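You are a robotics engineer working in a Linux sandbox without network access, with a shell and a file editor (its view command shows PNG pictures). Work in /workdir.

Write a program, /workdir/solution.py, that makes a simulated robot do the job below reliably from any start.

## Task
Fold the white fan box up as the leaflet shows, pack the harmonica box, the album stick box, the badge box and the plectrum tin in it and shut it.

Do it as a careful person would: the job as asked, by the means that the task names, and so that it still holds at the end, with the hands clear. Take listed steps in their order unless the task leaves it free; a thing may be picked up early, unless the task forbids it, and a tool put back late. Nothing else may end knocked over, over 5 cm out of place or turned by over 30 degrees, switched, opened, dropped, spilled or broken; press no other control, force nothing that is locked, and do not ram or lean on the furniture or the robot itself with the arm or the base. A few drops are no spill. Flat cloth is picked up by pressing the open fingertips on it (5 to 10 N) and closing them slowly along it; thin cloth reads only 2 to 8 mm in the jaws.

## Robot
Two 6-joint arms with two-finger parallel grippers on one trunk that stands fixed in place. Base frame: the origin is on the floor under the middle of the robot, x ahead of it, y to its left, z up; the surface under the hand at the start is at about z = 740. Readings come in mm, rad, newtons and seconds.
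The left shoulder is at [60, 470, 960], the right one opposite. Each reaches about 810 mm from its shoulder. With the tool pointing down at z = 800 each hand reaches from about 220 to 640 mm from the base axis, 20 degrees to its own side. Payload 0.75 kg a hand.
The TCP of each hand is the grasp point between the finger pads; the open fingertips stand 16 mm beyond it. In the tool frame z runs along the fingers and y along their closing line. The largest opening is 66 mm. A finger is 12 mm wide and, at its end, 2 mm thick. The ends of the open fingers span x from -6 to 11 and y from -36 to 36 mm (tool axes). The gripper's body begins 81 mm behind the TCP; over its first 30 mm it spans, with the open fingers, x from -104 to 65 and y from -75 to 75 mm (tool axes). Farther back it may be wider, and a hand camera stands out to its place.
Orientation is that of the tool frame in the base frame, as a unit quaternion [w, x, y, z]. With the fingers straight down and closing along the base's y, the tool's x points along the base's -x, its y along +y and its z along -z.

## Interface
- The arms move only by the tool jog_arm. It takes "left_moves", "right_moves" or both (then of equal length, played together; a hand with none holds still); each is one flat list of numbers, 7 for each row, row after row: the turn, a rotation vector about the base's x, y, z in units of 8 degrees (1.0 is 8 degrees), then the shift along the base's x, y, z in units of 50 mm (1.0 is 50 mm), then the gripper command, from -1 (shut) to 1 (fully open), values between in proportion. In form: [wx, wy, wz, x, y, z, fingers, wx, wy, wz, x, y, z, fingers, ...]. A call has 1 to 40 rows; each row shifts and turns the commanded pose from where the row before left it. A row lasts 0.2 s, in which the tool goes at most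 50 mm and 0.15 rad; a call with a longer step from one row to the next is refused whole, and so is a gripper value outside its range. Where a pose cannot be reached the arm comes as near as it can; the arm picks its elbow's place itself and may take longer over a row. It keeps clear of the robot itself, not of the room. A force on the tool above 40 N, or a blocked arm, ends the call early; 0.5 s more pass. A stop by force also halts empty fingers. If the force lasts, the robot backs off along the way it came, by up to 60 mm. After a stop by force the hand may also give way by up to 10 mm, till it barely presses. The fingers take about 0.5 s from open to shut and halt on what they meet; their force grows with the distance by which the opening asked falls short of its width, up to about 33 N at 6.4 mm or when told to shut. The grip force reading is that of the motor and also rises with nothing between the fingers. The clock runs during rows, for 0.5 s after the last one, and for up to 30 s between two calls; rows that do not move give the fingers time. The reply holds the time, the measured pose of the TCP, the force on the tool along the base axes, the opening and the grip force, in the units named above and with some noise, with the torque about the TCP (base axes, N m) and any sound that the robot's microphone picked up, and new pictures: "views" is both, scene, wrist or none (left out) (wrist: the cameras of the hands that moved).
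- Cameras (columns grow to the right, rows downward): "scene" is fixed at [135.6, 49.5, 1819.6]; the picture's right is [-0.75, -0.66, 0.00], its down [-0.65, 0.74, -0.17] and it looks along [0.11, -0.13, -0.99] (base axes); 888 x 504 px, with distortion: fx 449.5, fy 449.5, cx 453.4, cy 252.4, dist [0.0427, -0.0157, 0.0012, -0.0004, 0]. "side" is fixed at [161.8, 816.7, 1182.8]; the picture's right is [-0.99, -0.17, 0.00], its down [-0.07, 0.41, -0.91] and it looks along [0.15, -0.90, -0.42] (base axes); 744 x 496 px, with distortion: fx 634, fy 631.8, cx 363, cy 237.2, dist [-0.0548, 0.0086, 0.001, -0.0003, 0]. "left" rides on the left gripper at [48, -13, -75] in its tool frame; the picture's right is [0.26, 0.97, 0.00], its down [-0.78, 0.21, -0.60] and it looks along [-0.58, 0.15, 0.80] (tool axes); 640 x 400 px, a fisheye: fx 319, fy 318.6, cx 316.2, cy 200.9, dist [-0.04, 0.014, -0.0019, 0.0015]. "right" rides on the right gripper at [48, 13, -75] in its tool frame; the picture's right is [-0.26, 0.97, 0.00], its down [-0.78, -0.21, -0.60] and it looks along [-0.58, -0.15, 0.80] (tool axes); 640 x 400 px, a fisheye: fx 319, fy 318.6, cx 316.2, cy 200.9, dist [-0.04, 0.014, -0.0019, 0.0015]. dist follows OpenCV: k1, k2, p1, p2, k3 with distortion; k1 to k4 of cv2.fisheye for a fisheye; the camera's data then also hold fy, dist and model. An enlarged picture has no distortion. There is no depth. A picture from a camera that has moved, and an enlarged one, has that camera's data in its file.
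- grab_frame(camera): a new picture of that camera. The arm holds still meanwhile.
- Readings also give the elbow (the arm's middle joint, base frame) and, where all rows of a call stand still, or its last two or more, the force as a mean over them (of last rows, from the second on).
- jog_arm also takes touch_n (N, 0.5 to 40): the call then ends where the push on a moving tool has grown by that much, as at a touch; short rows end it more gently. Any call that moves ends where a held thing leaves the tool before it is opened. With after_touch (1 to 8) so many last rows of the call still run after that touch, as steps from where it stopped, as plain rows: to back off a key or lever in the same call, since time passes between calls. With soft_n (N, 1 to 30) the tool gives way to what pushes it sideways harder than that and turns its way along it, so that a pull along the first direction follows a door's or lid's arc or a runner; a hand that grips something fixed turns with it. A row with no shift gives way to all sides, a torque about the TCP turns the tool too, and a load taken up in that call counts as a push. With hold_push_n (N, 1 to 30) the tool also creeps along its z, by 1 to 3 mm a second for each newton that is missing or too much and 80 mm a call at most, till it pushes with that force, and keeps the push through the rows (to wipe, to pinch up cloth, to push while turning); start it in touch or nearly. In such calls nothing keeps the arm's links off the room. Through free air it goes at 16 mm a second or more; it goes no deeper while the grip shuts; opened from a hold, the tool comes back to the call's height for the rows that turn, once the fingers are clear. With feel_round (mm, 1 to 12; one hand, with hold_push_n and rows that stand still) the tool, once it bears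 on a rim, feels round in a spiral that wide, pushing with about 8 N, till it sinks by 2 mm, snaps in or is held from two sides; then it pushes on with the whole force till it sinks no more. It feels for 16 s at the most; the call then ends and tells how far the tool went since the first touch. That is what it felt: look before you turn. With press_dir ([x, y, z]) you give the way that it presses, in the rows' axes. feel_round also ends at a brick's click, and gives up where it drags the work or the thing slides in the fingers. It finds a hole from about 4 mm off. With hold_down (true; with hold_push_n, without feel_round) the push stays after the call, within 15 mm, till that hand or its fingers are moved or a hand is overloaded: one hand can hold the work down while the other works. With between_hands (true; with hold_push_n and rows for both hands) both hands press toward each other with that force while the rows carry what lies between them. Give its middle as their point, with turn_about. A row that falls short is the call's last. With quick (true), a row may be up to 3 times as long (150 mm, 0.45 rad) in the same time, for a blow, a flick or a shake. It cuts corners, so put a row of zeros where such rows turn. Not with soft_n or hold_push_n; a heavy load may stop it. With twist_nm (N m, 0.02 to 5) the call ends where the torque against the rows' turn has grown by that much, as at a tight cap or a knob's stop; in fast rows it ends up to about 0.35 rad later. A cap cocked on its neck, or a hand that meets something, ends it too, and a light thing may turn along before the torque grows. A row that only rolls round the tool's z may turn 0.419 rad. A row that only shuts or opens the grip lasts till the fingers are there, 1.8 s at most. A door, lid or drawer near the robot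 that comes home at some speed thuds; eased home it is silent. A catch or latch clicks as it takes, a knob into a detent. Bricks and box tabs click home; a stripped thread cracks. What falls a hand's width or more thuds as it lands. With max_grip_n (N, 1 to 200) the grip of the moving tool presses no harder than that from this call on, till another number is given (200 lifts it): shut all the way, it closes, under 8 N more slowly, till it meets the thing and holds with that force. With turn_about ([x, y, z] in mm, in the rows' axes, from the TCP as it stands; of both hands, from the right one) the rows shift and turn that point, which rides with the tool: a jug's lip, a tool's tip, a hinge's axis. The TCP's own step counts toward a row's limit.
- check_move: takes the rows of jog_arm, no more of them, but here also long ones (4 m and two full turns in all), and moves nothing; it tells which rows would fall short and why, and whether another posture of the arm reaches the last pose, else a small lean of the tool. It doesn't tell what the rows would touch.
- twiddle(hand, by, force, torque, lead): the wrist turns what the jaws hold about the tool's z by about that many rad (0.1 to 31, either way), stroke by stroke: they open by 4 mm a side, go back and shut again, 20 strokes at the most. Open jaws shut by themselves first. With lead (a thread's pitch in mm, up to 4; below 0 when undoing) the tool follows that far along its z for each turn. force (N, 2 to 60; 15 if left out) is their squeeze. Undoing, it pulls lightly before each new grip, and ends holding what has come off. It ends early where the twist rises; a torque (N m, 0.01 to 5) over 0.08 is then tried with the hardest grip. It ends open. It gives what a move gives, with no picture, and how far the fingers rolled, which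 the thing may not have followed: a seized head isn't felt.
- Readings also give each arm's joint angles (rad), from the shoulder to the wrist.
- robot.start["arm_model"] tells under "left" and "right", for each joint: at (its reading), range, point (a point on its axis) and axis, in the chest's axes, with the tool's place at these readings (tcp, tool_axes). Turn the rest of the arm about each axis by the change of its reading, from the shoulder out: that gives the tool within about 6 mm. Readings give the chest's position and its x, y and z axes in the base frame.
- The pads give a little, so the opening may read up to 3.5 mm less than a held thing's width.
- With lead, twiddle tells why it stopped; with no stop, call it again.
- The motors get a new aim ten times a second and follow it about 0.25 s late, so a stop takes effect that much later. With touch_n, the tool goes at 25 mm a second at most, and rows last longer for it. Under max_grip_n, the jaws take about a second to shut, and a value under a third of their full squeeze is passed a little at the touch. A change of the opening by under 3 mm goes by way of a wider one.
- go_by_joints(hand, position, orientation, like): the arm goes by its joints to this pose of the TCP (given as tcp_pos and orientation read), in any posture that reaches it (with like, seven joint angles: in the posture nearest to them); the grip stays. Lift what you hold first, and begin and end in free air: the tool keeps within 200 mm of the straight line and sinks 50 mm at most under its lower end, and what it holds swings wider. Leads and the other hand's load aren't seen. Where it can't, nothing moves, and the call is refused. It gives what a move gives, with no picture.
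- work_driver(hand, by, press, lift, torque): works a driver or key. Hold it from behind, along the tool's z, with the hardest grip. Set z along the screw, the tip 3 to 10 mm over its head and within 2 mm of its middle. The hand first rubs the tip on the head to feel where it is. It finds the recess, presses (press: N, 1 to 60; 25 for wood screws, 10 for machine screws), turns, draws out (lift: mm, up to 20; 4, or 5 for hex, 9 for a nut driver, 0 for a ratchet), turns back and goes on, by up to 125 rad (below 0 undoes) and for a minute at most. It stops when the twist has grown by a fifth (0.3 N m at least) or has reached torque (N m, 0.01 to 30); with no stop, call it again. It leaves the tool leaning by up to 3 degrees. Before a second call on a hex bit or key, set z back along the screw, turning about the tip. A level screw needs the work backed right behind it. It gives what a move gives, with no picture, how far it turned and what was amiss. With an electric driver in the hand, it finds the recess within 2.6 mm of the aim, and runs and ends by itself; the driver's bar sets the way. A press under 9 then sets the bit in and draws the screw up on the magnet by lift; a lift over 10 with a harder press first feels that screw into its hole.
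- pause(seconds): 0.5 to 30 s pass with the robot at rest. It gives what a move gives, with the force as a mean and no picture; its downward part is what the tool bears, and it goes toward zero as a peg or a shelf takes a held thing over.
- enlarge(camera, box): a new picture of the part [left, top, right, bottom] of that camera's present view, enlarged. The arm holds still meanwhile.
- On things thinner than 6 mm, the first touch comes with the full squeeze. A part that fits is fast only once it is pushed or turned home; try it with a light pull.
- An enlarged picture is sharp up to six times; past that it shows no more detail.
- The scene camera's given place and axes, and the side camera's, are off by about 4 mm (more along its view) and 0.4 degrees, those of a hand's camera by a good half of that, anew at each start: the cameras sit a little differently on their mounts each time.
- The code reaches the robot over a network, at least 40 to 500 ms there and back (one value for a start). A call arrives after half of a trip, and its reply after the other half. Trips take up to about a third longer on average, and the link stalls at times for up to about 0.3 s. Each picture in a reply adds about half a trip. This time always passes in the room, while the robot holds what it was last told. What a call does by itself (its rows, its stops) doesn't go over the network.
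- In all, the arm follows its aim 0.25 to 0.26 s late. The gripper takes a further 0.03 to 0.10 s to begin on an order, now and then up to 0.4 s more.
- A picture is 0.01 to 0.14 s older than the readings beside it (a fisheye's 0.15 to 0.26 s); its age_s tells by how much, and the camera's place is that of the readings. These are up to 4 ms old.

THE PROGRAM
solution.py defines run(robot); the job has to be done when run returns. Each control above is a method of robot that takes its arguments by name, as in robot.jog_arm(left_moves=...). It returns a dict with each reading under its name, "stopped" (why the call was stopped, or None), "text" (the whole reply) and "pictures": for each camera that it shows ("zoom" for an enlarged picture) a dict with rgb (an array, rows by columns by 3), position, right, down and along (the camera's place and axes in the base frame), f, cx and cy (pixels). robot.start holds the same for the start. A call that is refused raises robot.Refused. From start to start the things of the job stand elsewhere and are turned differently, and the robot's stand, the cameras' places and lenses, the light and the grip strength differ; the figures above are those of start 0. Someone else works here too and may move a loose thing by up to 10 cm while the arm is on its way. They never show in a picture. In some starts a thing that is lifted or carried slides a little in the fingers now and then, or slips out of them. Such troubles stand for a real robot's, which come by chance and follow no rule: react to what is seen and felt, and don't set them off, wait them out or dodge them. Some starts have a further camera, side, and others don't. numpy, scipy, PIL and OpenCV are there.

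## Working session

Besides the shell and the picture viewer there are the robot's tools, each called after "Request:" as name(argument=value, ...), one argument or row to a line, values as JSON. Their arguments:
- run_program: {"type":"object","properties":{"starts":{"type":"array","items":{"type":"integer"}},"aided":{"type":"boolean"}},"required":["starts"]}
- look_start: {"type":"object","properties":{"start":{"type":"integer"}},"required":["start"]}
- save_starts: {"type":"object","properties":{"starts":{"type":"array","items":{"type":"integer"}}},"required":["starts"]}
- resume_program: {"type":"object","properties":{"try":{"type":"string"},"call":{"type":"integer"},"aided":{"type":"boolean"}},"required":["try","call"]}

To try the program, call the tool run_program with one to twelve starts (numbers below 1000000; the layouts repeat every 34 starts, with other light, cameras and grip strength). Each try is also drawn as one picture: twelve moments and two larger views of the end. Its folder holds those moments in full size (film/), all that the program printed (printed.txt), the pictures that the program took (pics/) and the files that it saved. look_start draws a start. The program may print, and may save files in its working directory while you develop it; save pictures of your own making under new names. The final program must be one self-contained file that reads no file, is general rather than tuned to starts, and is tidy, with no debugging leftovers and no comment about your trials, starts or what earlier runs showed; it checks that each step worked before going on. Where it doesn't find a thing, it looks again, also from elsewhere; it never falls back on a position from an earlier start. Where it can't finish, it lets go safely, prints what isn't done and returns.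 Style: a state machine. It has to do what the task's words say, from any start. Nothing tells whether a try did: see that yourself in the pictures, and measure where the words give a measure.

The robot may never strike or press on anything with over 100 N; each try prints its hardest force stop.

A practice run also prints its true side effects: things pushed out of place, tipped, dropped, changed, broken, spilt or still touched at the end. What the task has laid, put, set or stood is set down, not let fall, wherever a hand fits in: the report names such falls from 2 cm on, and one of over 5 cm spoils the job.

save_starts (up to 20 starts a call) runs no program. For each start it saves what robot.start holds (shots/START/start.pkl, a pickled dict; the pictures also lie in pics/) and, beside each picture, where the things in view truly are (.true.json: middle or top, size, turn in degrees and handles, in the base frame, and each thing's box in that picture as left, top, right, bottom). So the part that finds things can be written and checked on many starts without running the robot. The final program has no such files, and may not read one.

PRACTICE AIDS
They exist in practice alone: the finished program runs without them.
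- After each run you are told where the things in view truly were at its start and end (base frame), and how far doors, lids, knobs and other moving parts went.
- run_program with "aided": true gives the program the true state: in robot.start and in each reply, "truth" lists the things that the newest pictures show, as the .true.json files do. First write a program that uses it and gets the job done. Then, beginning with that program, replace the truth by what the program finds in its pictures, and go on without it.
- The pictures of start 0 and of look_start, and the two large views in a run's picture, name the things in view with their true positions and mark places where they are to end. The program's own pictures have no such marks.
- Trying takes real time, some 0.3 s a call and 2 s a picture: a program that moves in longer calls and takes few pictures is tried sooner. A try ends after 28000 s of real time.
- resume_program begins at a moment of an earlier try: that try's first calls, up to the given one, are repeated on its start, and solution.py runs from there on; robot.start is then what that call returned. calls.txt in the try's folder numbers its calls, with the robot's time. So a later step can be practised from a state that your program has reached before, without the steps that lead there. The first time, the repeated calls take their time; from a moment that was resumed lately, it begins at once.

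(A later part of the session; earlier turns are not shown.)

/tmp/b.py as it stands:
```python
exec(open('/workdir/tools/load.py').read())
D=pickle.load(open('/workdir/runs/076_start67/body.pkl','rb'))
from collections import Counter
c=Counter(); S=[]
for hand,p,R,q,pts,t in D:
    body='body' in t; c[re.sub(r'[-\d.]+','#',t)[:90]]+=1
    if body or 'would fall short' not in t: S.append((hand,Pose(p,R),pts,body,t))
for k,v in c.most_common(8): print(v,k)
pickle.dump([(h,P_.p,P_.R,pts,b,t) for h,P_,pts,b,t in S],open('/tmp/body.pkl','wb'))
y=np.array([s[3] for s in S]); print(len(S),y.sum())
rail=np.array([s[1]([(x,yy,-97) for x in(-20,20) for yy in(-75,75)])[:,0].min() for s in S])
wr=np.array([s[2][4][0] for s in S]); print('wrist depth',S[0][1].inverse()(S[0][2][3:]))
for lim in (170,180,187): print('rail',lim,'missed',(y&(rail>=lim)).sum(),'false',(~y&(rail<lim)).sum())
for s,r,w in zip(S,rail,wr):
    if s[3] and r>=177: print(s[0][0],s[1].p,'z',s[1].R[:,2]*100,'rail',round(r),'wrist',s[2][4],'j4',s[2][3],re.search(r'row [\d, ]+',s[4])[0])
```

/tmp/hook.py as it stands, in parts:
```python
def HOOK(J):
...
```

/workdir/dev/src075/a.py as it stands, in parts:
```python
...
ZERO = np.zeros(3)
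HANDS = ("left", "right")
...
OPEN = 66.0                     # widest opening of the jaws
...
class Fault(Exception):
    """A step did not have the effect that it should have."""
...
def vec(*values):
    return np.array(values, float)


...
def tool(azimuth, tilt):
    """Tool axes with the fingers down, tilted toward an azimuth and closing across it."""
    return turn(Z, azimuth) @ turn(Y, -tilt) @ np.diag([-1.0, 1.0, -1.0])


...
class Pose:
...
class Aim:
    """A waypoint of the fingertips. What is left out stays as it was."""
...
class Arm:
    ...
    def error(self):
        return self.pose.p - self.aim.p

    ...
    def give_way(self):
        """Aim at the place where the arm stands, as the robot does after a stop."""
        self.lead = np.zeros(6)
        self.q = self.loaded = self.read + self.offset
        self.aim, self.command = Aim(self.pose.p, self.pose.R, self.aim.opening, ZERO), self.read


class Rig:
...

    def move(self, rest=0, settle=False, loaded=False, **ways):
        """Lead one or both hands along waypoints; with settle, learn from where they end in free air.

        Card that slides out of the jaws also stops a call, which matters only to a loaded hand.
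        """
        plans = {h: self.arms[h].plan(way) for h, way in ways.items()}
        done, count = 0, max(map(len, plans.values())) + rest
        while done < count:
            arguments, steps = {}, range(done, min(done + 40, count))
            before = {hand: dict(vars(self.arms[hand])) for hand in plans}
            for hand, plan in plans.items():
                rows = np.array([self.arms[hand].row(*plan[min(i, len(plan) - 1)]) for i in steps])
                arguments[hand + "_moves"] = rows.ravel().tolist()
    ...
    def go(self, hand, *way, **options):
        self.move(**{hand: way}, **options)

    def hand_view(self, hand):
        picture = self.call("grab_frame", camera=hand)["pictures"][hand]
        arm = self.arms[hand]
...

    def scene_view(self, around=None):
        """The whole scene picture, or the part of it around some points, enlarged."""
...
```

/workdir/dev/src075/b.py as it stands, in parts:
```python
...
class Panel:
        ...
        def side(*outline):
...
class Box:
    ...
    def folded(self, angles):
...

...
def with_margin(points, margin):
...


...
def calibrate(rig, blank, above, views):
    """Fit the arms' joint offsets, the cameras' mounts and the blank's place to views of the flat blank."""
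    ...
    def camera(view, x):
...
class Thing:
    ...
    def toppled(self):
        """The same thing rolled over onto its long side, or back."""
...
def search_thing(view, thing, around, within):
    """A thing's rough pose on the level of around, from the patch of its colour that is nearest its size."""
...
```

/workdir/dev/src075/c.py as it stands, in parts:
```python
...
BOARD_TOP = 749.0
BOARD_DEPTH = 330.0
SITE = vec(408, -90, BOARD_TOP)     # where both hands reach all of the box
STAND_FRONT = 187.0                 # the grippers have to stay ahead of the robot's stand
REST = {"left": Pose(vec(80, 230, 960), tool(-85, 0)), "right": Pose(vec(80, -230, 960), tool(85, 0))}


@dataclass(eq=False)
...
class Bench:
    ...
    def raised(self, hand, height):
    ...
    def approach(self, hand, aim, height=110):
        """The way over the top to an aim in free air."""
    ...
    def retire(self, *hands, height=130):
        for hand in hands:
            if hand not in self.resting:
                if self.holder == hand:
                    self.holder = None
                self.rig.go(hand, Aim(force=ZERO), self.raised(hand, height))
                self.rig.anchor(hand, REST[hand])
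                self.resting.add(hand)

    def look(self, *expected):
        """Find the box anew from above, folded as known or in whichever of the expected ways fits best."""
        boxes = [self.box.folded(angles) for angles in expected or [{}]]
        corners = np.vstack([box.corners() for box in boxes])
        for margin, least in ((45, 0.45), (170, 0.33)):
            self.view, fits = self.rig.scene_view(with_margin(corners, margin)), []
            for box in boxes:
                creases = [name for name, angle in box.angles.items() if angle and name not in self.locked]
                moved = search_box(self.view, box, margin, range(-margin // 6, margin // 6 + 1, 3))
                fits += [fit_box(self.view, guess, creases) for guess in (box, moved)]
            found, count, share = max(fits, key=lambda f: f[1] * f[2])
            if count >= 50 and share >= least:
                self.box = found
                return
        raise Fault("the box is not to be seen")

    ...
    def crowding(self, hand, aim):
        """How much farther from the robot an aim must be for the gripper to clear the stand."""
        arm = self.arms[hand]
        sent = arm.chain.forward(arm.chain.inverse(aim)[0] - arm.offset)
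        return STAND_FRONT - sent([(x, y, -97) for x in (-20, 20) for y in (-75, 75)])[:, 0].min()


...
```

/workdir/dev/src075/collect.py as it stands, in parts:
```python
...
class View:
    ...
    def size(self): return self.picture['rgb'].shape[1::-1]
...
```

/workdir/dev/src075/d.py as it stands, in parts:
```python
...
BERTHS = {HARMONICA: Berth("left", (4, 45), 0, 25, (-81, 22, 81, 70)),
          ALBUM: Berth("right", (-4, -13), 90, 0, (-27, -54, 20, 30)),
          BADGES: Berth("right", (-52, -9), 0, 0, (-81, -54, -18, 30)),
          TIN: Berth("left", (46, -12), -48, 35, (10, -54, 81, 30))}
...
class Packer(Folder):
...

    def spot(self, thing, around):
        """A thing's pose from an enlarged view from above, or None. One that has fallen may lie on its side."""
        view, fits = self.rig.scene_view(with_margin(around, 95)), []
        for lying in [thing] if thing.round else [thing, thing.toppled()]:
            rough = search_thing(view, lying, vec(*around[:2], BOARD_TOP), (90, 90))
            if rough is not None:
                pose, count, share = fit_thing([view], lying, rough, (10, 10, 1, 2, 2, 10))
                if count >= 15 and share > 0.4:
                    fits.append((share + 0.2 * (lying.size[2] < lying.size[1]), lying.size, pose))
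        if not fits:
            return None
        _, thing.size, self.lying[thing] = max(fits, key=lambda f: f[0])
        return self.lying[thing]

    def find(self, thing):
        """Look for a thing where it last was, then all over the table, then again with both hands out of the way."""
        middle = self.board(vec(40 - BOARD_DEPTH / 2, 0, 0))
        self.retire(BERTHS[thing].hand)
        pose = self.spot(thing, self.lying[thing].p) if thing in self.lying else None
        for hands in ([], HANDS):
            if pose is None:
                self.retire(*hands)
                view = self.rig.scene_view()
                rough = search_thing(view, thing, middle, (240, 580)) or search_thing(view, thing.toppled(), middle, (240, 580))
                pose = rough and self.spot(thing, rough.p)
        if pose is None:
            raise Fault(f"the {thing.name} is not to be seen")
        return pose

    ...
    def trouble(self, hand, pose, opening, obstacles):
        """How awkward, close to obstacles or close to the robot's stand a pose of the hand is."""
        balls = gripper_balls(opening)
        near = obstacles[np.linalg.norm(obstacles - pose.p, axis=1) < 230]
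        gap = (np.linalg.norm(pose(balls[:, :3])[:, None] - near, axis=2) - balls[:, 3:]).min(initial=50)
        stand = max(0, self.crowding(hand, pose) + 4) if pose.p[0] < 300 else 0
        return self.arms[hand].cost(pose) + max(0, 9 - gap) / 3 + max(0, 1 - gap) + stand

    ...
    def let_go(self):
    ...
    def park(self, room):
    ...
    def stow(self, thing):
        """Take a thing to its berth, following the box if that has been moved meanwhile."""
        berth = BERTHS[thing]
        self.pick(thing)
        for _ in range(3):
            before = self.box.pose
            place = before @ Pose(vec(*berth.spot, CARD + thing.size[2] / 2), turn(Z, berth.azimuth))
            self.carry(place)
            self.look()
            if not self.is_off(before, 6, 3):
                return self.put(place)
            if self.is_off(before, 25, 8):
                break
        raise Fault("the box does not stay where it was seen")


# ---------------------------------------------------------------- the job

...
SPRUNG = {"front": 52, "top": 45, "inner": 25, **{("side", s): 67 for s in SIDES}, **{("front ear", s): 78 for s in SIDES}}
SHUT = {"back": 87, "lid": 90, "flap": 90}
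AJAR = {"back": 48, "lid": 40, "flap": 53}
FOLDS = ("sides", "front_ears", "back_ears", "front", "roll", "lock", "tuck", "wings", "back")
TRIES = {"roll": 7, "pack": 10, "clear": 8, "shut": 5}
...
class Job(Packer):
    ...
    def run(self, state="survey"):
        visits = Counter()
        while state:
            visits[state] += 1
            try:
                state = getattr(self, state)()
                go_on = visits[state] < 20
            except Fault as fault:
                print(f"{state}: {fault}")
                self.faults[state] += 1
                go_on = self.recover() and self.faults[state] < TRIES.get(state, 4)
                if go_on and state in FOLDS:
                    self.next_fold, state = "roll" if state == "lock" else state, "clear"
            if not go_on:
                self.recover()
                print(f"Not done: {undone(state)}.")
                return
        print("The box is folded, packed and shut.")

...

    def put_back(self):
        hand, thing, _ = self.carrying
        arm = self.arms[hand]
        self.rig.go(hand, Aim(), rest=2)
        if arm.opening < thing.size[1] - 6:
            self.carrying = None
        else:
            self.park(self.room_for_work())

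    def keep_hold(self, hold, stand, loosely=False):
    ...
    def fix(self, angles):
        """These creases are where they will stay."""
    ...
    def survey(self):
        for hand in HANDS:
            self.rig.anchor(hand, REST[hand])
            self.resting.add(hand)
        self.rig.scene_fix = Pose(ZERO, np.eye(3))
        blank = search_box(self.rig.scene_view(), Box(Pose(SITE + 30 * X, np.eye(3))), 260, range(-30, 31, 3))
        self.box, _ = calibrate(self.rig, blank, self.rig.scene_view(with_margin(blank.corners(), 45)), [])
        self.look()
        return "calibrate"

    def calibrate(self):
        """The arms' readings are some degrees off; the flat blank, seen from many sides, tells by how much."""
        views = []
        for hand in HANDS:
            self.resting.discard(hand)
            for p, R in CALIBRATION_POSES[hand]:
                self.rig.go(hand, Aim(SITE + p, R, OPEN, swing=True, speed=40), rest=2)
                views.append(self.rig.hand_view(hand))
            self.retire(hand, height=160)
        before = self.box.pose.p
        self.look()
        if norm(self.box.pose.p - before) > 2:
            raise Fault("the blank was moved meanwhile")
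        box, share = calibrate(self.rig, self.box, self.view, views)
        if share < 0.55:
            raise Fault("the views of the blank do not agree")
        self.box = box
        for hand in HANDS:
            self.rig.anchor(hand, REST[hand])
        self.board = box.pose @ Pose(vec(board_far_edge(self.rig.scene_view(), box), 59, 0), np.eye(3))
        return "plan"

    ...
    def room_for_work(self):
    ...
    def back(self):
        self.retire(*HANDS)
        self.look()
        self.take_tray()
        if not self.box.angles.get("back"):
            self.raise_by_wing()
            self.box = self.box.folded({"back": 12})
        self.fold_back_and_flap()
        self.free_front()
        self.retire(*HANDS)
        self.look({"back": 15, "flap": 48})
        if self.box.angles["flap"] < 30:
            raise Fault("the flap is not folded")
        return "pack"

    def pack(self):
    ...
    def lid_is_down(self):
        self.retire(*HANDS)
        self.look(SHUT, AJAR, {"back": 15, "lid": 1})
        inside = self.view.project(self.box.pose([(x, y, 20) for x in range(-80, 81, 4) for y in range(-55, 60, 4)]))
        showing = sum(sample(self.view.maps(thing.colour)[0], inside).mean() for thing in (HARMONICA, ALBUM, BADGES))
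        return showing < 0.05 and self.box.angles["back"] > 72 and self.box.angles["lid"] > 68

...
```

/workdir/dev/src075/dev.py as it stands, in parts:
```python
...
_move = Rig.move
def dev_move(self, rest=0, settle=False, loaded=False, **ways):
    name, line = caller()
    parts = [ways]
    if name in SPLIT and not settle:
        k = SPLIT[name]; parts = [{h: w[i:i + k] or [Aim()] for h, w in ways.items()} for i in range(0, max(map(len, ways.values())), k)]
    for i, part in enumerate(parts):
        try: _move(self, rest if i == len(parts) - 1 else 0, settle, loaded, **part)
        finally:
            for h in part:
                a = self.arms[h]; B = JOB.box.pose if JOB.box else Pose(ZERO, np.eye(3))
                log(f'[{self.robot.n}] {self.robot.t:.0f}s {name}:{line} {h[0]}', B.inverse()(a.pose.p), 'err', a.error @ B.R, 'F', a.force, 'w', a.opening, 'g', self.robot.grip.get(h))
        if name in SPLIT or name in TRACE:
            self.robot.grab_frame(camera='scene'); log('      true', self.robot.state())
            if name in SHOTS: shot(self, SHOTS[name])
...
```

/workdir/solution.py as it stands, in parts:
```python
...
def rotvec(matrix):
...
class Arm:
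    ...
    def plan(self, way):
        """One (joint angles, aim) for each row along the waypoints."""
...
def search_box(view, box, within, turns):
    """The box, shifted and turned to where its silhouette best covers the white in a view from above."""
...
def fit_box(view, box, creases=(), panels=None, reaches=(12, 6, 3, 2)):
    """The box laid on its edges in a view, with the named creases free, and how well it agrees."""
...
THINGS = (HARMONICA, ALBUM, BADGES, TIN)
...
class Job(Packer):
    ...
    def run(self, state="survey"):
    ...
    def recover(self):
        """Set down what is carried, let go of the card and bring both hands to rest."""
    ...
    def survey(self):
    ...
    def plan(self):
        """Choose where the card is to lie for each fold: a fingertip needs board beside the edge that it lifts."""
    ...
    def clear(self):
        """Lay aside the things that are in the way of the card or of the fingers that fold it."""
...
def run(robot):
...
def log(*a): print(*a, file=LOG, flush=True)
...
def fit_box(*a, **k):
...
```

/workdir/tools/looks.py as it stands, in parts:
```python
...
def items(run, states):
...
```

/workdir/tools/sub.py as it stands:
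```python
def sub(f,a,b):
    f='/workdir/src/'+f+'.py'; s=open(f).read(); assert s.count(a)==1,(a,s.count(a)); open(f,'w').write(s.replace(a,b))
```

```bash
cd /workdir; cat src/b.py
```

```text
# ---------------------------------------------------------------- pictures

def camera_pose(picture):
    axes = np.array([picture["right"], picture["down"], picture["along"]]).T
    return Pose(np.array(picture["position"], float), Rotation.from_matrix(axes).as_matrix())


def white_of(picture):
    """The colour that a camera gives to white things, from a picture with white card in it."""
    rgb = cv2.GaussianBlur(picture["rgb"], (0, 0), 1.5).reshape(-1, 3).astype(float)
    rgb = rgb[(rgb.max(1) < 248) & (rgb[:, 0] < 1.3 * rgb[:, 2]) & (rgb[:, 2] < 1.3 * rgb[:, 0])]
    white = np.median(rgb[rgb.min(1) >= np.percentile(rgb.min(1), 93)], 0)
    return white / white.mean()


def ramp(value, low, high):
    return np.clip((value - low) / (high - low), 0, 1)


def sample(image, uv):
    uv = np.asarray(uv, np.float32)
    flat = uv.reshape(len(uv), -1, 2)
    return cv2.remap(image, flat[..., 0], flat[..., 1], cv2.INTER_LINEAR).reshape(uv.shape[:-1])


class View:
    """A picture, the pose of its camera and, for a hand camera, the arm's posture."""

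    def __init__(self, picture, pose, white, hand=None, joints=None, seat=None):
        self.picture, self.pose, self.white = picture, pose, white
        self.hand, self.joints, self.seat = hand, joints, seat
        self.size = picture["rgb"].shape[1::-1]
        self.cache = {}

    def project(self, points, pose=None):
        x, y, z = np.moveaxis((pose or self.pose).inverse()(points), -1, 0)
        camera, d = self.picture, self.picture.get("dist")
        if camera.get("model") == "fisheye":
            r = np.maximum(np.hypot(x, y), 1e-9)
            a = np.arctan2(r, z)
            k = a * (1 + a**2 * (d[0] + a**2 * (d[1] + a**2 * (d[2] + a**2 * d[3])))) / r
            x, y = x * k, y * k
        else:
            x, y = x / np.maximum(z, 1), y / np.maximum(z, 1)
            if d is not None:
                r = np.minimum(x * x + y * y, 2)
                k = 1 + r * (d[0] + r * (d[1] + r * d[4]))
                x, y = (x * k + 2 * d[2] * x * y + d[3] * (r + 2 * x * x),
                        y * k + 2 * d[3] * x * y + d[2] * (r + 2 * y * y))
        return np.stack([x * camera["f"] + camera["cx"], y * camera.get("fy", camera["f"]) + camera["cy"]], -1)

    def maps(self, colour):
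        """How much each pixel has this colour, how much it is background, and the level that steps between them."""
        if colour not in self.cache:
            rgb = cv2.GaussianBlur(self.picture["rgb"].astype(np.float32), (0, 0), 0.7) / self.white
            r, g, b = np.moveaxis(np.log(rgb + 8), -1, 0)
            lit = ramp(rgb.max(2), 55, 85)
            if colour == "white":
                inside = ramp(r - b, 0.22, 0.12) * ramp(rgb.min(2), 85, 115)
                outside = ramp(r - b, 0.16, 0.26) * ramp(rgb[..., 0], 35, 55)
                level = rgb[..., 2] / 120
            else:
                inside = {"blue": lambda: ramp(b - r, 0.1, 0.5) * ramp(b - g, 0, 0.2),
                          "green": lambda: ramp(g - r, 0.05, 0.35) * ramp(g - b, 0.03, 0.15),
                          "yellow": lambda: ramp(g - b - (r - g), 0.35, 0.7) * ramp(r - g, -0.15, -0.05),
                          "red": lambda: ramp(r - g - 0.6 * (g - b), 0.15, 0.4)}[colour]()
                inside = inside * ramp(rgb.max(2), 22, 36)
                outside, level = (1 - inside) * lit, inside
            self.cache[colour] = [np.ascontiguousarray(m, np.float32) for m in (inside, outside, level)]
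        return self.cache[colour]

    def ground(self, colour, corner, shape, step, height):
        """The colour's map as seen from straight above: +1 on it, -1 on background, 0 where hidden."""
        grid = np.stack([*np.indices(shape) * step + np.reshape(corner, (2, 1, 1)), np.full(shape, height)], -1)
        inside, outside, _ = self.maps(colour)
        return sample(inside - outside, self.project(grid))

    def normals(self, points, along, outward):
        uv = self.project(points)
        tangent = self.project(points + along) - uv
        normal = tangent[:, ::-1] * [1, -1] / np.maximum(np.linalg.norm(tangent, axis=1), 1e-6)[:, None]
        across = ((self.project(points + outward) - uv) * normal).sum(1)
        return uv, normal * np.sign(across)[:, None]

    def steps(self, colour, uv, normal, offsets):
        """How clearly the colour ends at these pixel offsets across each edge."""
        inside, outside, level = self.maps(colour)
        at = uv[:, None] + offsets[..., None] * normal[:, None]
        n = normal[:, None]
        return (np.clip(sample(level, at - n) - sample(level, at + n), 0, None)
                * np.minimum(sample(inside, at - 2 * n), sample(inside, at - 3.5 * n))
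                * np.maximum(sample(outside, at + 2 * n), sample(outside, at + 3.5 * n)))

    def match(self, colour, edges, reach):
        """Look for the model's edges within reach (mm) of where they should be."""
        uv, normal = self.normals(*edges)
        scale = self.picture["f"] / np.linalg.norm(edges[0] - self.pose.p, axis=1)
        count = int(np.clip(reach * np.median(scale), 4, 60))
        span = np.linspace(-1, 1, 2 * count + 1)
        offsets = np.maximum(reach * scale, 2.5)[:, None] * span
        steps = self.steps(colour, uv, normal, offsets)
        best = np.clip((steps * (1 - 0.6 * span**2)).argmax(1), 1, 2 * count - 1)
        rows = np.arange(len(uv))
        a, b, c = (steps[rows, best + k] for k in (-1, 0, 1))
        shift = offsets[rows, best] + (offsets[:, 1] - offsets[:, 0]) * np.clip(
            (c - a) / np.maximum(2 * (2 * b - a - c), 1e-3), -1, 1)
        found = b > 0.12
        inside, outside, _ = self.maps(colour)
        seen = sample(inside + outside, uv[:, None] + np.array([-3, 3])[:, None] * normal[:, None]).min(1) > 0.5
        return Match(found, (uv + shift[:, None] * normal)[found], normal[found], scale[found], int((seen | found).sum()))


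@dataclass
class Match:
    found: np.ndarray
    uv: np.ndarray
    normal: np.ndarray
    scale: np.ndarray       # pixels a mm
    seen: int               # edge points that nothing hides

    def misfit(self, uv):
        """Distances from the model's edge points, in units of their uncertainty."""
        return ((uv - self.uv) * self.normal).sum(1) / np.hypot(0.6, 0.4 * self.scale)


def fit(views, colour, model, spread, reaches, camera=lambda view, x: view.pose):
    """Parameters, expected within spread of zero, that lay a model's edges on those in the views.

    model(x, eye) gives the edges that show from eye and a function that places their points for
    other parameters. Returns the parameters, the matches and the share of visible edges that agree.
    """
    x = np.zeros(len(spread))
    for reach in reaches:
        pairs = []
        for view in views:
            placed = View(view.picture, camera(view, x), view.white)
            placed.cache = view.cache
            edges, place = model(x, placed.pose.p)
            if len(edges[0]):
                pairs.append((view, placed.match(colour, edges, reach), place))

        def misfit(x):
            return np.concatenate([[]] + [match.misfit(view.project(place(x)[match.found], camera(view, x)))
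                                          for view, match, place in pairs])

        def residuals(x, soft=max(1.0, reach / 4)):
            e = misfit(x) / soft
            return np.concatenate([soft * np.sign(e) * np.sqrt(np.log1p(e * e)) / 2, x / spread])

        x = least_squares(residuals, x, x_scale=spread, max_nfev=8, method="trf").x
    agree = int((abs(misfit(x)) < 2.5).sum())
    return x, agree, agree / max(1, sum(match.seen for _, match, _ in pairs))


# ---------------------------------------------------------------- the card

CARD = 3.0      # thickness


def mirrored(half):
    return half + [(-x, y) for x, y in half[::-1]]


class Panel:
    """A piece of the blank: its outline when flat, and the crease on which it turns upward."""

    def __init__(self, parent, pivot, axis, outline):
        self.parent, self.pivot, self.axis = parent, vec(*pivot, CARD / 2), axis
        self.outline = np.array(outline, float)
        if cv2.contourArea(self.outline.astype(np.float32), True) < 0:
            self.outline = self.outline[::-1]
        ends = list(zip(self.outline, np.roll(self.outline, -1, 0)))
        self.inward = np.array([[*unit((a[1] - b[1], b[0] - a[0])), 0] for a, b in ends])
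        points = [(a + (b - a) * (i + 0.5) / n, k) for k, (a, b) in enumerate(ends)
                  for n in [int(norm(b - a) / 5)] for i in range(n)]
        self.points = np.array([[*p, CARD / 2] for p, _ in points]).reshape(-1, 3)
        self.outward = -self.inward[[k for _, k in points]]

    def holds(self, points):
        """Which points of the flat blank lie on this panel, whose outline is all but convex."""
        return (((points[:, None, :2] - self.outline) * self.inward[:, :2]).sum(2) > -0.3).all(1)


def blank_panels():
    """The panels by name; +1 in a name is the side away from the robot, -1 the near side."""
    panels = {"floor": Panel(None, (0, 0), X, mirrored([(89, -71), (89, 72)])),
              "front": Panel("floor", (0, -71), -X, mirrored([(90, -122), (90, -71)])),
              "top": Panel("front", (0, -122), -X, mirrored([(85.2, -129), (85.5, -122)])),
              "inner": Panel("top", (0, -129), -X, mirrored([(82.6, -178.2), (85.2, -129)])),
              "back": Panel("floor", (0, 72), X, mirrored([(88.7, 72), (88.7, 123)])),
              "lid": Panel("back", (0, 123), X, mirrored([(85, 123), (85, 256)])),
              "flap": Panel("lid", (0, 256), X, mirrored([(79, 256), (67.3, 297.7)]))}
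    for s in (1, -1):
        def side(*outline):
            return [(s * x, y) for x, y in outline]
        panels["tab", s] = Panel("inner", (0, -178.2), -X, side((33.5, -181.3), (63.8, -181.3), (67, -178.2), (31, -178.2)))
        panels["side", s] = Panel("floor", (s * 89, 0), -s * Y, side((89, -68.2), (139.4, -68.2), (139.4, 68.6), (89, 68.6)))
        panels["front ear", s] = Panel(("side", s), (0, -68.2), -X, side(
            (92.2, -68.2), (92.2, -128), (127.4, -128), (137.4, -108.4), (137.4, -68.2)))
        panels["back ear", s] = Panel(("side", s), (0, 68.6), X, side(
            (92.3, 68.6), (92.3, 126), (127.5, 126), (137.6, 105.4), (137.4, 68.6)))
        panels["wing", s] = Panel("lid", (s * 84.5, 0), -s * Y, side(
            (85, 128.6), (92.2, 130.3), (101, 135.7), (109.7, 145.2), (117.7, 157.3), (127, 175.3), (127, 232), (85, 248)))
    return panels


PANELS = blank_panels()


@dataclass
class Box:
    """Where the card is, and by how much each crease is folded."""
    pose: Pose
    angles: dict = field(default_factory=dict)

    def folded(self, angles):
        return Box(self.pose, {**self.angles, **angles})

    def frames(self):
        frames = {None: self.pose}
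        for name, panel in PANELS.items():
            frames[name] = frames[panel.parent]
            if self.angles.get(name):
                R = turn(panel.axis, self.angles[name])
                frames[name] = frames[name] @ Pose(panel.pivot - R @ panel.pivot, R)
        del frames[None]
        return frames

    def corners(self):
        return np.vstack([frame(np.insert(PANELS[name].outline, 2, CARD, 1)) for name, frame in self.frames().items()])

    def edges(self, eye, names=None):
        """The borders of the white faces that show from eye, and a function that places them on another Box."""
        frames, parts = self.frames(), []
        for name in names or PANELS:
            panel, sight = PANELS[name], frames[name].inverse()(eye)
            if abs(sight[2]) > 0.08 * norm(sight[:2] - panel.outline.mean(0)):
                parts.append((name, panel.points + Z * np.sign(sight[2]) * CARD / 2, panel.outward))
        if not parts:
            return (np.zeros((0, 3)),) * 3, None

        def place(box):
            frames = box.frames()
            return np.vstack([frames[name](points) for name, points, _ in parts])

        points = place(self)
        outward = np.vstack([out @ frames[name].R.T for name, _, out in parts])
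        along = np.vstack([np.cross(Z, out) @ frames[name].R.T for name, _, out in parts])
        keep = np.ones(len(points), bool)
        for name, frame in frames.items():
            origin, target = frame.inverse()(eye), frame.inverse()(points + 1.5 * outward)
            way = target - origin
            t = (CARD / 2 + np.sign(origin[2]) * CARD / 2 - origin[2]) / np.where(abs(way[:, 2]) > 1e-6, way[:, 2], 1e-6)
            behind = (t - 1) * np.linalg.norm(way, axis=1)
            keep &= ~(PANELS[name].holds(origin + t[:, None] * way) & (t > 0) & (behind < 6))
        return (points[keep], along[keep], outward[keep]), lambda box: place(box)[keep]


def with_margin(points, margin):
    return np.vstack([points + margin * way for way in (X, -X, Y, -Y)])


def on_board(pose, x):
    """A pose shifted by x[0], x[1] and turned by x[2] about the upright."""
    return pose.nudged(vec(x[0], x[1], 0, 0, 0, x[2]))


def search_box(view, box, within, turns):
    """The box, shifted and turned to where its silhouette best covers the white in a view from above."""
    step, best = 3.0, (-np.inf, None)
    for angle in turns:
        trial = Box(on_board(box.pose, (0, 0, angle)), box.angles)
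        shadows = []
        for name, frame in trial.frames().items():
            way = frame(np.insert(PANELS[name].outline, 2, CARD, 1)) - view.pose.p
            shadows.append((view.pose.p + way * (box.pose.p[2] + CARD - view.pose.p[2]) / way[:, 2:])[:, :2])
        low, high = np.vstack(shadows).min(0) - 24, np.vstack(shadows).max(0) + 24
        mask = np.zeros(((high - low) / step).astype(int), np.uint8)
        for shadow in shadows:
            cv2.fillPoly(mask, [np.round((shadow - low)[:, ::-1] / step * 16).astype(np.int32)], 1, shift=4)
        template = 2.5 * (mask - cv2.dilate(mask, np.ones((11, 11), np.uint8)).astype(np.float32)) + mask
        count = int(within / step)
        ground = view.ground("white", low - count * step, np.add(mask.shape, 2 * count), step, box.pose.p[2] + CARD)
        _, score, _, (j, i) = cv2.minMaxLoc(cv2.matchTemplate(ground, template, cv2.TM_CCORR))
        if score > best[0]:
            best = score, Box(Pose(trial.pose.p + step * vec(i - count, j - count, 0), trial.pose.R), box.angles)
    return best[1]


def fit_box(view, box, creases=(), panels=None, reaches=(12, 6, 3, 2)):
    """The box laid on its edges in a view, with the named creases free, and how well it agrees."""
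    def changed(x):
        return Box(on_board(box.pose, x), {**box.angles, **{
            name: box.angles.get(name, 0) + change for name, change in zip(creases, x[3:])}})

    def model(x, eye):
        edges, place = changed(x).edges(eye, panels)
        return edges, lambda x: place(changed(x))

    x, count, share = fit([view], "white", model, vec(15, 15, 4, *[12] * len(creases)), reaches)
    return changed(x), count, share


def white_share(view, box, angles):
    """How much white shows where the box would reach beyond its silhouette if it had these angles."""
    def silhouette(box):
        mask = np.zeros(view.size[::-1], np.uint8)
        for name, frame in box.frames().items():
            cv2.fillPoly(mask, [view.project(frame(np.insert(PANELS[name].outline, 2, CARD, 1))).astype(np.int32)], 1)
        return mask

    margin = int(8 * view.picture["f"] / norm(box.pose.p - view.pose.p)) + 1
    beyond = silhouette(box.folded(angles)) > cv2.dilate(silhouette(box), np.ones((margin, margin), np.uint8))
    white, background, _ = (m[beyond].sum() for m in view.maps("white"))
    return white / (white + background + 0.05 * beyond.sum() + 20)


def board_far_edge(view, blank):
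    """The X, in the frame of the blank where it first lay, at which the brown board gives way to the table."""
    xs, ys = np.arange(130.0, 215), np.r_[-330:-220:4, 270:450:4]
    uv = view.project(blank.pose(np.stack([*np.meshgrid(xs, ys, indexing="ij"), np.zeros((len(xs), len(ys)))], -1)))
    red = sample(view.picture["rgb"][..., 0].astype(np.float32), uv)
    return xs[4:-4][np.median(red[8:] - red[:-8], axis=1).argmax()]


def calibrate(rig, blank, above, views):
    """Fit the arms' joint offsets, the cameras' mounts and the blank's place to views of the flat blank."""
    def changed(x):
        return Box(blank.pose.nudged(vec(*x[:3], 0, 0, x[3])))

    def unpack(x, hand):
        first = 10 + 12 * HANDS.index(hand)
        arm = rig.arms[hand]
        return arm.offset + np.radians(x[first:first + 6]), arm.mount + x[first + 6:first + 12]

    def camera(view, x):
        if view.hand is None:
            return view.pose.nudged(x[4:10])
        offset, mount = unpack(x, view.hand)
        return rig.arms[view.hand].chain.forward(view.joints + offset) @ view.seat.nudged(mount)

    def model(x, eye):
        edges, place = changed(x).edges(eye)
        points = changed(x).pose.inverse()(edges[0])
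        return edges, lambda x: changed(x).pose(points)

    spread = vec(15, 15, 0.5, 2, 4, 4, 6, 0.4, 0.4, 0.4, *[2, 2, 2, 2, 2, 2, 2, 2, 2.5, 0.25, 0.25, 0.25] * 2)
    x, _, share = fit([above, *views], "white", model, spread, (30, 20, 12, 7, 4, 2.5), camera)
    rig.scene_fix = camera(above, x) @ camera_pose(above.picture).inverse()
    for hand, arm in rig.arms.items():
        arm.offset, arm.mount = unpack(x, hand)
    return changed(x), share


# ---------------------------------------------------------------- the things to pack

@dataclass(eq=False)
class Thing:
    name: str
    colour: str
    size: tuple             # along its x, y and z as it lies; the jaws close along its y
    round: bool = False

    def toppled(self):
        """The same thing rolled over onto its long side, or back."""
        return replace(self, size=(self.size[0], self.size[2], self.size[1]))

    def edges(self, pose, eye):
        """Its coloured outline as seen from eye, and the same points in its own frame."""
        half, sight = vec(*self.size) / 2 - 0.2, pose.inverse()(eye)
        if self.round:
            outward = np.array([[*cos_sin(a), 0] for a in range(0, 360, 8)])
            points, along = outward * half + Z * half, np.cross(Z, outward)
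        else:
            rows = []
            for k, (i, j) in enumerate(((1, 2), (2, 0), (0, 1))):
                for a, b in ((1, 1), (1, -1), (-1, 1), (-1, -1)):
                    first, second = a * sight[i] > half[i], b * sight[j] > half[j]
                    if first != second:
                        u, v, w = a * np.eye(3)[i], b * np.eye(3)[j], np.eye(3)[k]
                        rows += [((u + v) * half + t * w, w, v if first else u)
                                 for t in np.arange(2 - half[k], half[k] - 1, 3)]
            points, along, outward = np.swapaxes(rows, 0, 1)
        return (pose(points), along @ pose.R.T, outward @ pose.R.T), points

    def footprint(self, pose):
        x, y = self.size[0] / 2, self.size[1] / 2
        rim = ([(x * c, y * n) for c, n in map(cos_sin, range(0, 360, 30))] if self.round
               else [(a * x, b * y) for a in (-1, -0.5, 0, 0.5, 1) for b in (-1, 1)])
        return pose(np.insert(np.array(rim, float), 2, 0, 1))


def search_thing(view, thing, around, within):
    """A thing's rough pose on the level of around, from the patch of its colour that is nearest its size."""
    step, (length, width, height) = 1.5, thing.size
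    corner = around[:2] - within
    ground = view.ground(thing.colour, corner, (2 * np.asarray(within) / step).astype(int), step, around[2] + height)
    mask = cv2.morphologyEx((ground > 0.2).astype(np.uint8), cv2.MORPH_CLOSE, np.ones((7, 7), np.uint8))
    cv2.drawContours(mask, cv2.findContours(mask, cv2.RETR_EXTERNAL, cv2.CHAIN_APPROX_SIMPLE)[0], -1, 1, -1)
    mask = cv2.morphologyEx(mask, cv2.MORPH_OPEN, np.ones((3, 3), np.uint8))
    best = 0.75, None
    for contour in cv2.findContours(mask, cv2.RETR_EXTERNAL, cv2.CHAIN_APPROX_SIMPLE)[0]:
        a, b, c, _ = cv2.boxPoints(cv2.minAreaRect(contour))[:, ::-1] * step + corner
        short, long = sorted((b - a, c - b), key=norm)
        error = abs(np.log(norm(long) / (length + 2))) + abs(np.log(norm(short) / (width + 3)))
        if error < best[0]:
            best = error, Pose(vec(*(a + c) / 2, around[2] + height / 2), rot(Z * np.arctan2(long[1], long[0])))
    return best[1]


def fit_thing(views, thing, pose, spread=(10, 10, 3, 10, 10, 10), reaches=(9, 5, 3, 2)):
    """A thing's pose laid on its outline in the views, and how well it agrees."""
    def model(x, eye):
        edges, points = thing.edges(pose.nudged(x), eye)
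        return edges, lambda x: pose.nudged(x)(points)

    x, count, share = fit(views, thing.colour, model, vec(*spread), reaches)
    return pose.nudged(x), count, share


HARMONICA = Thing("harmonica box", "blue", (104, 32, 22))
ALBUM = Thing("album stick box", "yellow", (70, 30, 18))
BADGES = Thing("badge box", "green", (44, 44, 18))
TIN = Thing("plectrum tin", "red", (49, 49, 18), round=True)
THINGS = (HARMONICA, ALBUM, BADGES, TIN)
```

```bash
cd /workdir
cat > /tmp/e1.py <<'E'
exec(open('tools/sub.py').read())
# body model
sub('c','''STAND_FRONT = 187.0                 # the grippers have to stay ahead of the robot's stand
''','''STAND_FRONT = 187.0                 # the grippers have to stay ahead of the robot's stand
GRIPPER_CORNERS = [(x, s * y, z) for x, y, z in ((-20, 75, -97), (20, 75, -97), (42, 55, -155), (-100, 0, -118))
                   for s in (1, -1)]
''')
sub('c','''sent([(x, y, -97) for x in (-20, 20) for y in (-75, 75)])[:, 0].min()''','''sent(GRIPPER_CORNERS)[:, 0].min()''')
sub('d','if pose.p[0] < 300 else 0','if pose.p[0] < 340 else 0')
# shortfall
sub('a','''    def move(self, rest=0, settle=False, loaded=False, **ways):
        """Lead one or both hands along waypoints; with settle, learn from where they end in free air.

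        Card that slides out of the jaws also stops a call, which matters only to a loaded hand.
        """''','''    def move(self, rest=0, settle=False, loaded=False, exact=True, **ways):
        """Lead one or both hands along waypoints; with settle, learn from where they end in free air.

        Card that slides out of the jaws also stops a call, which matters only to a loaded hand.
        Unless exact, a hand may fall short of waypoints that are out of its reach.
        """''')
sub('a','''            for mm, rad in re.findall(r"short by ([\\d.]+) mm and ([\\d.]+) rad", reply["text"]):
                if float(mm) > 6 or float(rad) > 0.07:
                    raise Fault("a hand fell short of its aim")
''','''            shortfalls = re.findall(r"short by ([\\d.]+) mm and ([\\d.]+) rad", reply["text"])
            if exact and any(float(mm) > 6 or float(rad) > 0.07 for mm, rad in shortfalls):
                for hand in plans:
                    self.arms[hand].give_way()
                raise Fault("a hand fell short of its aim")
''')
sub('c','''self.rig.go(hand, Aim(force=ZERO), self.raised(hand, height))
''','''self.rig.go(hand, Aim(force=ZERO), self.raised(hand, height), exact=False)
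''')
sub('d','''        for _ in range(3):
            try:
                if self.carrying:
                    self.put_back()
                for hand, arm in self.arms.items():
                    if hand not in self.resting:
                        self.rig.go(hand, Aim(arm.pose.p, arm.pose.R, force=ZERO),
                                    Aim(opening=min(OPEN, max(arm.aim.opening, arm.opening + 14))), Aim(),
                                    Aim(arm.pose(-25 * Z), speed=10))
                    self.resting.discard(hand)
                    self.retire(hand, height=170)
                return True
''','''        for attempt in range(4):
            try:
                if self.carrying:
                    self.put_back(anywhere=attempt >= 2)
                for hand in HANDS:
                    if hand not in self.resting:
                        self.back_off(hand)
                    self.resting.discard(hand)
                    self.retire(hand, height=170)
                return True
''')
sub('d','''    def put_back(self):
        hand, thing, _ = self.carrying
        arm = self.arms[hand]
        self.rig.go(hand, Aim(), rest=2)
        if arm.opening < thing.size[1] - 6:
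            self.carrying = None
        else:
            self.park(self.room_for_work())
''','''    def back_off(self, hand):
        """Open the jaws and draw them back along the fingers, or straight up where the robot's stand is behind them."""
        arm = self.arms[hand]
        away = arm.pose(-25 * Z) if self.crowding(hand, arm.pose) < 0 else arm.pose.p + 25 * Z
        self.rig.go(hand, Aim(arm.pose.p, arm.pose.R, force=ZERO),
                    Aim(opening=min(OPEN, max(arm.aim.opening, arm.opening + 14))), Aim(), Aim(away, speed=10), exact=False)

    def put_back(self, anywhere):
        """Lay the carried thing in a free place, or else on whatever is under it."""
        hand, thing, _ = self.carrying
        arm = self.arms[hand]
        self.rig.go(hand, Aim(), rest=2)
        if arm.opening < thing.size[1] - 6:
            self.carrying = None
        elif anywhere:
            while arm.error[2] < 6 and arm.aim.p[2] > BOARD_TOP - 15:
                self.rig.go(hand, Aim(arm.aim.p - 6 * Z, speed=6), exact=False)
            self.let_go()
        else:
            self.park(self.room_for_work())
''')
# open lid
sub('d','''        self.look({"back": 15, "flap": 48})
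        if self.box.angles["flap"] < 30:
            raise Fault("the flap is not folded")
        return "pack"
''','''        self.fix(LID_OPEN)
        self.look()
        return "pack"
''')
sub('d','''SHUT = {"back": 87, "lid": 90, "flap": 90}
AJAR = {"back": 48, "lid": 40, "flap": 53}
''','''LID_OPEN = {"back": 15, "lid": 0, "flap": 48}
LID_AJAR = {"back": 48, "lid": 40, "flap": 53}
LID_SHUT = {"back": 87, "lid": 90, "flap": 90}
''')
sub('d','''        self.look(SHUT, AJAR, {"back": 15, "lid": 1})
''','''        self.locked -= set(LID_OPEN)
        self.look(LID_SHUT, LID_AJAR, {**LID_OPEN, "lid": 1})
''')
# looks from elsewhere
sub('c','''REST = {"left": Pose(vec(80, 230, 960), tool(-85, 0)), "right": Pose(vec(80, -230, 960), tool(85, 0))}
''','''REST = {"left": Pose(vec(80, 230, 960), tool(-85, 0)), "right": Pose(vec(80, -230, 960), tool(85, 0))}
LOOKOUT = {"left": Aim(vec(300, 200, 980), tool(0, -15), OPEN), "right": Aim(vec(300, -200, 980), tool(0, -15), OPEN)}
''')
sub('c','''    def look(self, *expected):
        """Find the box anew from above, folded as known or in whichever of the expected ways fits best."""
        boxes = [self.box.folded(angles) for angles in expected or [{}]]
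        corners = np.vstack([box.corners() for box in boxes])
        for margin, least in ((45, 0.45), (170, 0.33)):
            self.view, fits = self.rig.scene_view(with_margin(corners, margin)), []
''','''    def view_from(self, hand):
        """A look over the board with a hand's camera."""
        self.rig.go(hand, *self.approach(hand, LOOKOUT[hand], 200), rest=1)
        view = self.rig.hand_view(hand)
        self.retire(hand)
        return view

    def look(self, *expected):
        """Find the box anew, folded as known or in whichever of the expected ways fits best.

        The first look is from above and close, the second wide; with both hands free, their cameras are next.
        """
        boxes = [self.box.folded(angles) for angles in expected or [{}]]
        corners = np.vstack([box.corners() for box in boxes])
        from_hands = [(hand, 170, 0.45) for hand in HANDS if self.resting == set(HANDS)]
        for hand, margin, least in [(None, 45, 0.45), (None, 170, 0.33), *from_hands]:
            self.view = self.view_from(hand) if hand else self.rig.scene_view(with_margin(corners, margin))
            fits = []
''')
sub('d','''    def spot(self, thing, around):
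        """A thing's pose from an enlarged view from above, or None. One that has fallen may lie on its side."""
        view, fits = self.rig.scene_view(with_margin(around, 95)), []
''','''    def spot(self, thing, around, view=None):
        """A thing's pose near a place, by default from an enlarged view from above, or None. It may lie on its side."""
        view, fits = view or self.rig.scene_view(with_margin(around, 95)), []
''')
sub('d','''    def find(self, thing):
        """Look for a thing where it last was, then all over the table, then again with both hands out of the way."""
        middle = self.board(vec(40 - BOARD_DEPTH / 2, 0, 0))
        self.retire(BERTHS[thing].hand)
        pose = self.spot(thing, self.lying[thing].p) if thing in self.lying else None
        for hands in ([], HANDS):
            if pose is None:
                self.retire(*hands)
                view = self.rig.scene_view()
                rough = search_thing(view, thing, middle, (240, 580)) or search_thing(view, thing.toppled(), middle, (240, 580))
                pose = rough and self.spot(thing, rough.p)
''','''    def spot_anywhere(self, thing, view):
        middle = self.board(vec(40 - BOARD_DEPTH / 2, 0, 0))
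        rough = search_thing(view, thing, middle, (240, 580)) or search_thing(view, thing.toppled(), middle, (240, 580))
        return rough and self.spot(thing, rough.p, view if view.hand else None)

    def find(self, thing):
        """Look for a thing where it last was, all over the table, again with both hands away, and then from the hands."""
        self.retire(BERTHS[thing].hand)
        pose = self.spot(thing, self.lying[thing].p) if thing in self.lying else None
        for hands in ([], HANDS):
            if pose is None:
                self.retire(*hands)
                pose = self.spot_anywhere(thing, self.rig.scene_view())
        for hand in HANDS:
            if pose is None:
                pose = self.spot_anywhere(thing, self.view_from(hand))
''')
# names
sub('b','def calibrate(rig, blank, above, views):','def fit_rig(rig, blank, above, views):')
sub('d','self.box, _ = calibrate(self.rig,','self.box, _ = fit_rig(self.rig,')
sub('d','box, share = calibrate(self.rig,','box, share = fit_rig(self.rig,')
sub('d','''            except Fault as fault:
                print(f"{state}: {fault}")''','''            except (Fault, ValueError, cv2.error) as fault:
                print(f"{state}: {fault}")''')
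sub('dev','def dev_move(self, rest=0, settle=False, loaded=False, **ways):','def dev_move(self, rest=0, settle=False, loaded=False, exact=True, **ways):')
sub('dev','settle, loaded, **part)','settle, loaded, exact, **part)')
E
python3 /tmp/e1.py && python3 tools/build.py dev && awk 'length>120' src/[a-d].py | wc -l; awk 'length>125' src/[a-d].py | wc -l; cat tools/load.py; grep -n "tin\b" runs/075_start67/log.txt | head -20
```

```text
['back', 'back_ears', 'calibrate', 'clear', 'front', 'front_ears', 'lock', 'pack', 'plan', 'roll', 'shut', 'sides', 'survey', 'tuck', 'wings']
33
10
"""offline: load(run, n) -> job ; view(run, job, n, cam)"""
import sys,glob,json,os,numpy as np,cv2
os.makedirs('/tmp/off',exist_ok=True); os.chdir('/tmp/off')
src=''.join(open(f'/workdir/src/{f}.py').read() for f in 'abcd')+'\nSPLIT={};TRACE=();SHOTS={};DRAW=False;UNTIL=None;MAXF=9;RESUME=None;STATES=[]\n'+open('/workdir/src/dev.py').read()
exec(src)
def load(run,n):
    u=U(open(glob.glob(f'/workdir/runs/{run}/state_{n:04d}_*.pkl')[0],'rb')); u.spy=type('S',(),dict(all={},n=0))(); return u.load()[2]
def pic(run,name):
    f=glob.glob(f'/workdir/runs/{run}/pics/{name}.png')[0]; d=json.load(open(f[:-4]+'.json')); d['rgb']=cv2.imread(f)[:,:,::-1].copy(); return d
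30:   find plectrum tin 18 [281.5 219.9 758.2] yaw 0 tilt [-0.3 -1.5] | true [272.0, 222.0, 758.0] -108.0 0
263:   find plectrum tin 18 [281.3 219.7 758.2] yaw 0 tilt [-0.2 -1.4] | true [272.0, 222.0, 758.0] -108.0 0
264:   find plectrum tin 18 [281.3 219.7 758.2] yaw 0 tilt [-0.2 -1.4] | true [272.0, 222.0, 758.0] -108.0 0
267:   sight plectrum tin 18 [278.1 220.1 758.2] yaw 90 tilt [-0.2 -0.2] | true [272.0, 222.0, 758.0] -108.0 0
```

```bash
cd /workdir; cat > /tmp/e2.py <<'E'
exec(open('tools/sub.py').read())
sub('d','''        self.look(LID_SHUT, LID_AJAR, {**LID_OPEN, "lid": 1})
''','''        self.look(LID_SHUT, LID_AJAR, LID_OPEN)
        if self.box.angles["back"] < 28:
            self.fix(LID_OPEN)
            self.look()
''')
E
python3 /tmp/e2.py && python3 tools/build.py dev && cat >> solution.py <<'E'
def HOOK(J):
    try:
        J.survey(); J.calibrate(); J.plan()
        for hand in HANDS:
            v = J.view_from(hand)
            for t in THINGS:
                p = J.spot_anywhere(t, v); log('HANDVIEW', hand, t.name, t.size, p and p.p)
            b = search_box(v, J.box, 170, range(-28, 29, 3)); b, c, s = fit_box(v, b)
            log('HANDVIEW box', b.pose.p - J.box.pose.p, np.degrees(rotvec(b.pose.R @ J.box.pose.R.T)), c, s)
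        J.lying.clear()
        for t, s in zip(THINGS, ((104, 32, 22), (70, 30, 18), (44, 44, 18), (49, 49, 18))): t.size = s
    except Fault as e:
        log('FAULT in hook', e); J.recover(); return J.run()
    J.run('clear')
E
```

```text
['back', 'back_ears', 'calibrate', 'clear', 'front', 'front_ears', 'lock', 'pack', 'plan', 'roll', 'shut', 'sides', 'survey', 'tuck', 'wings']
```

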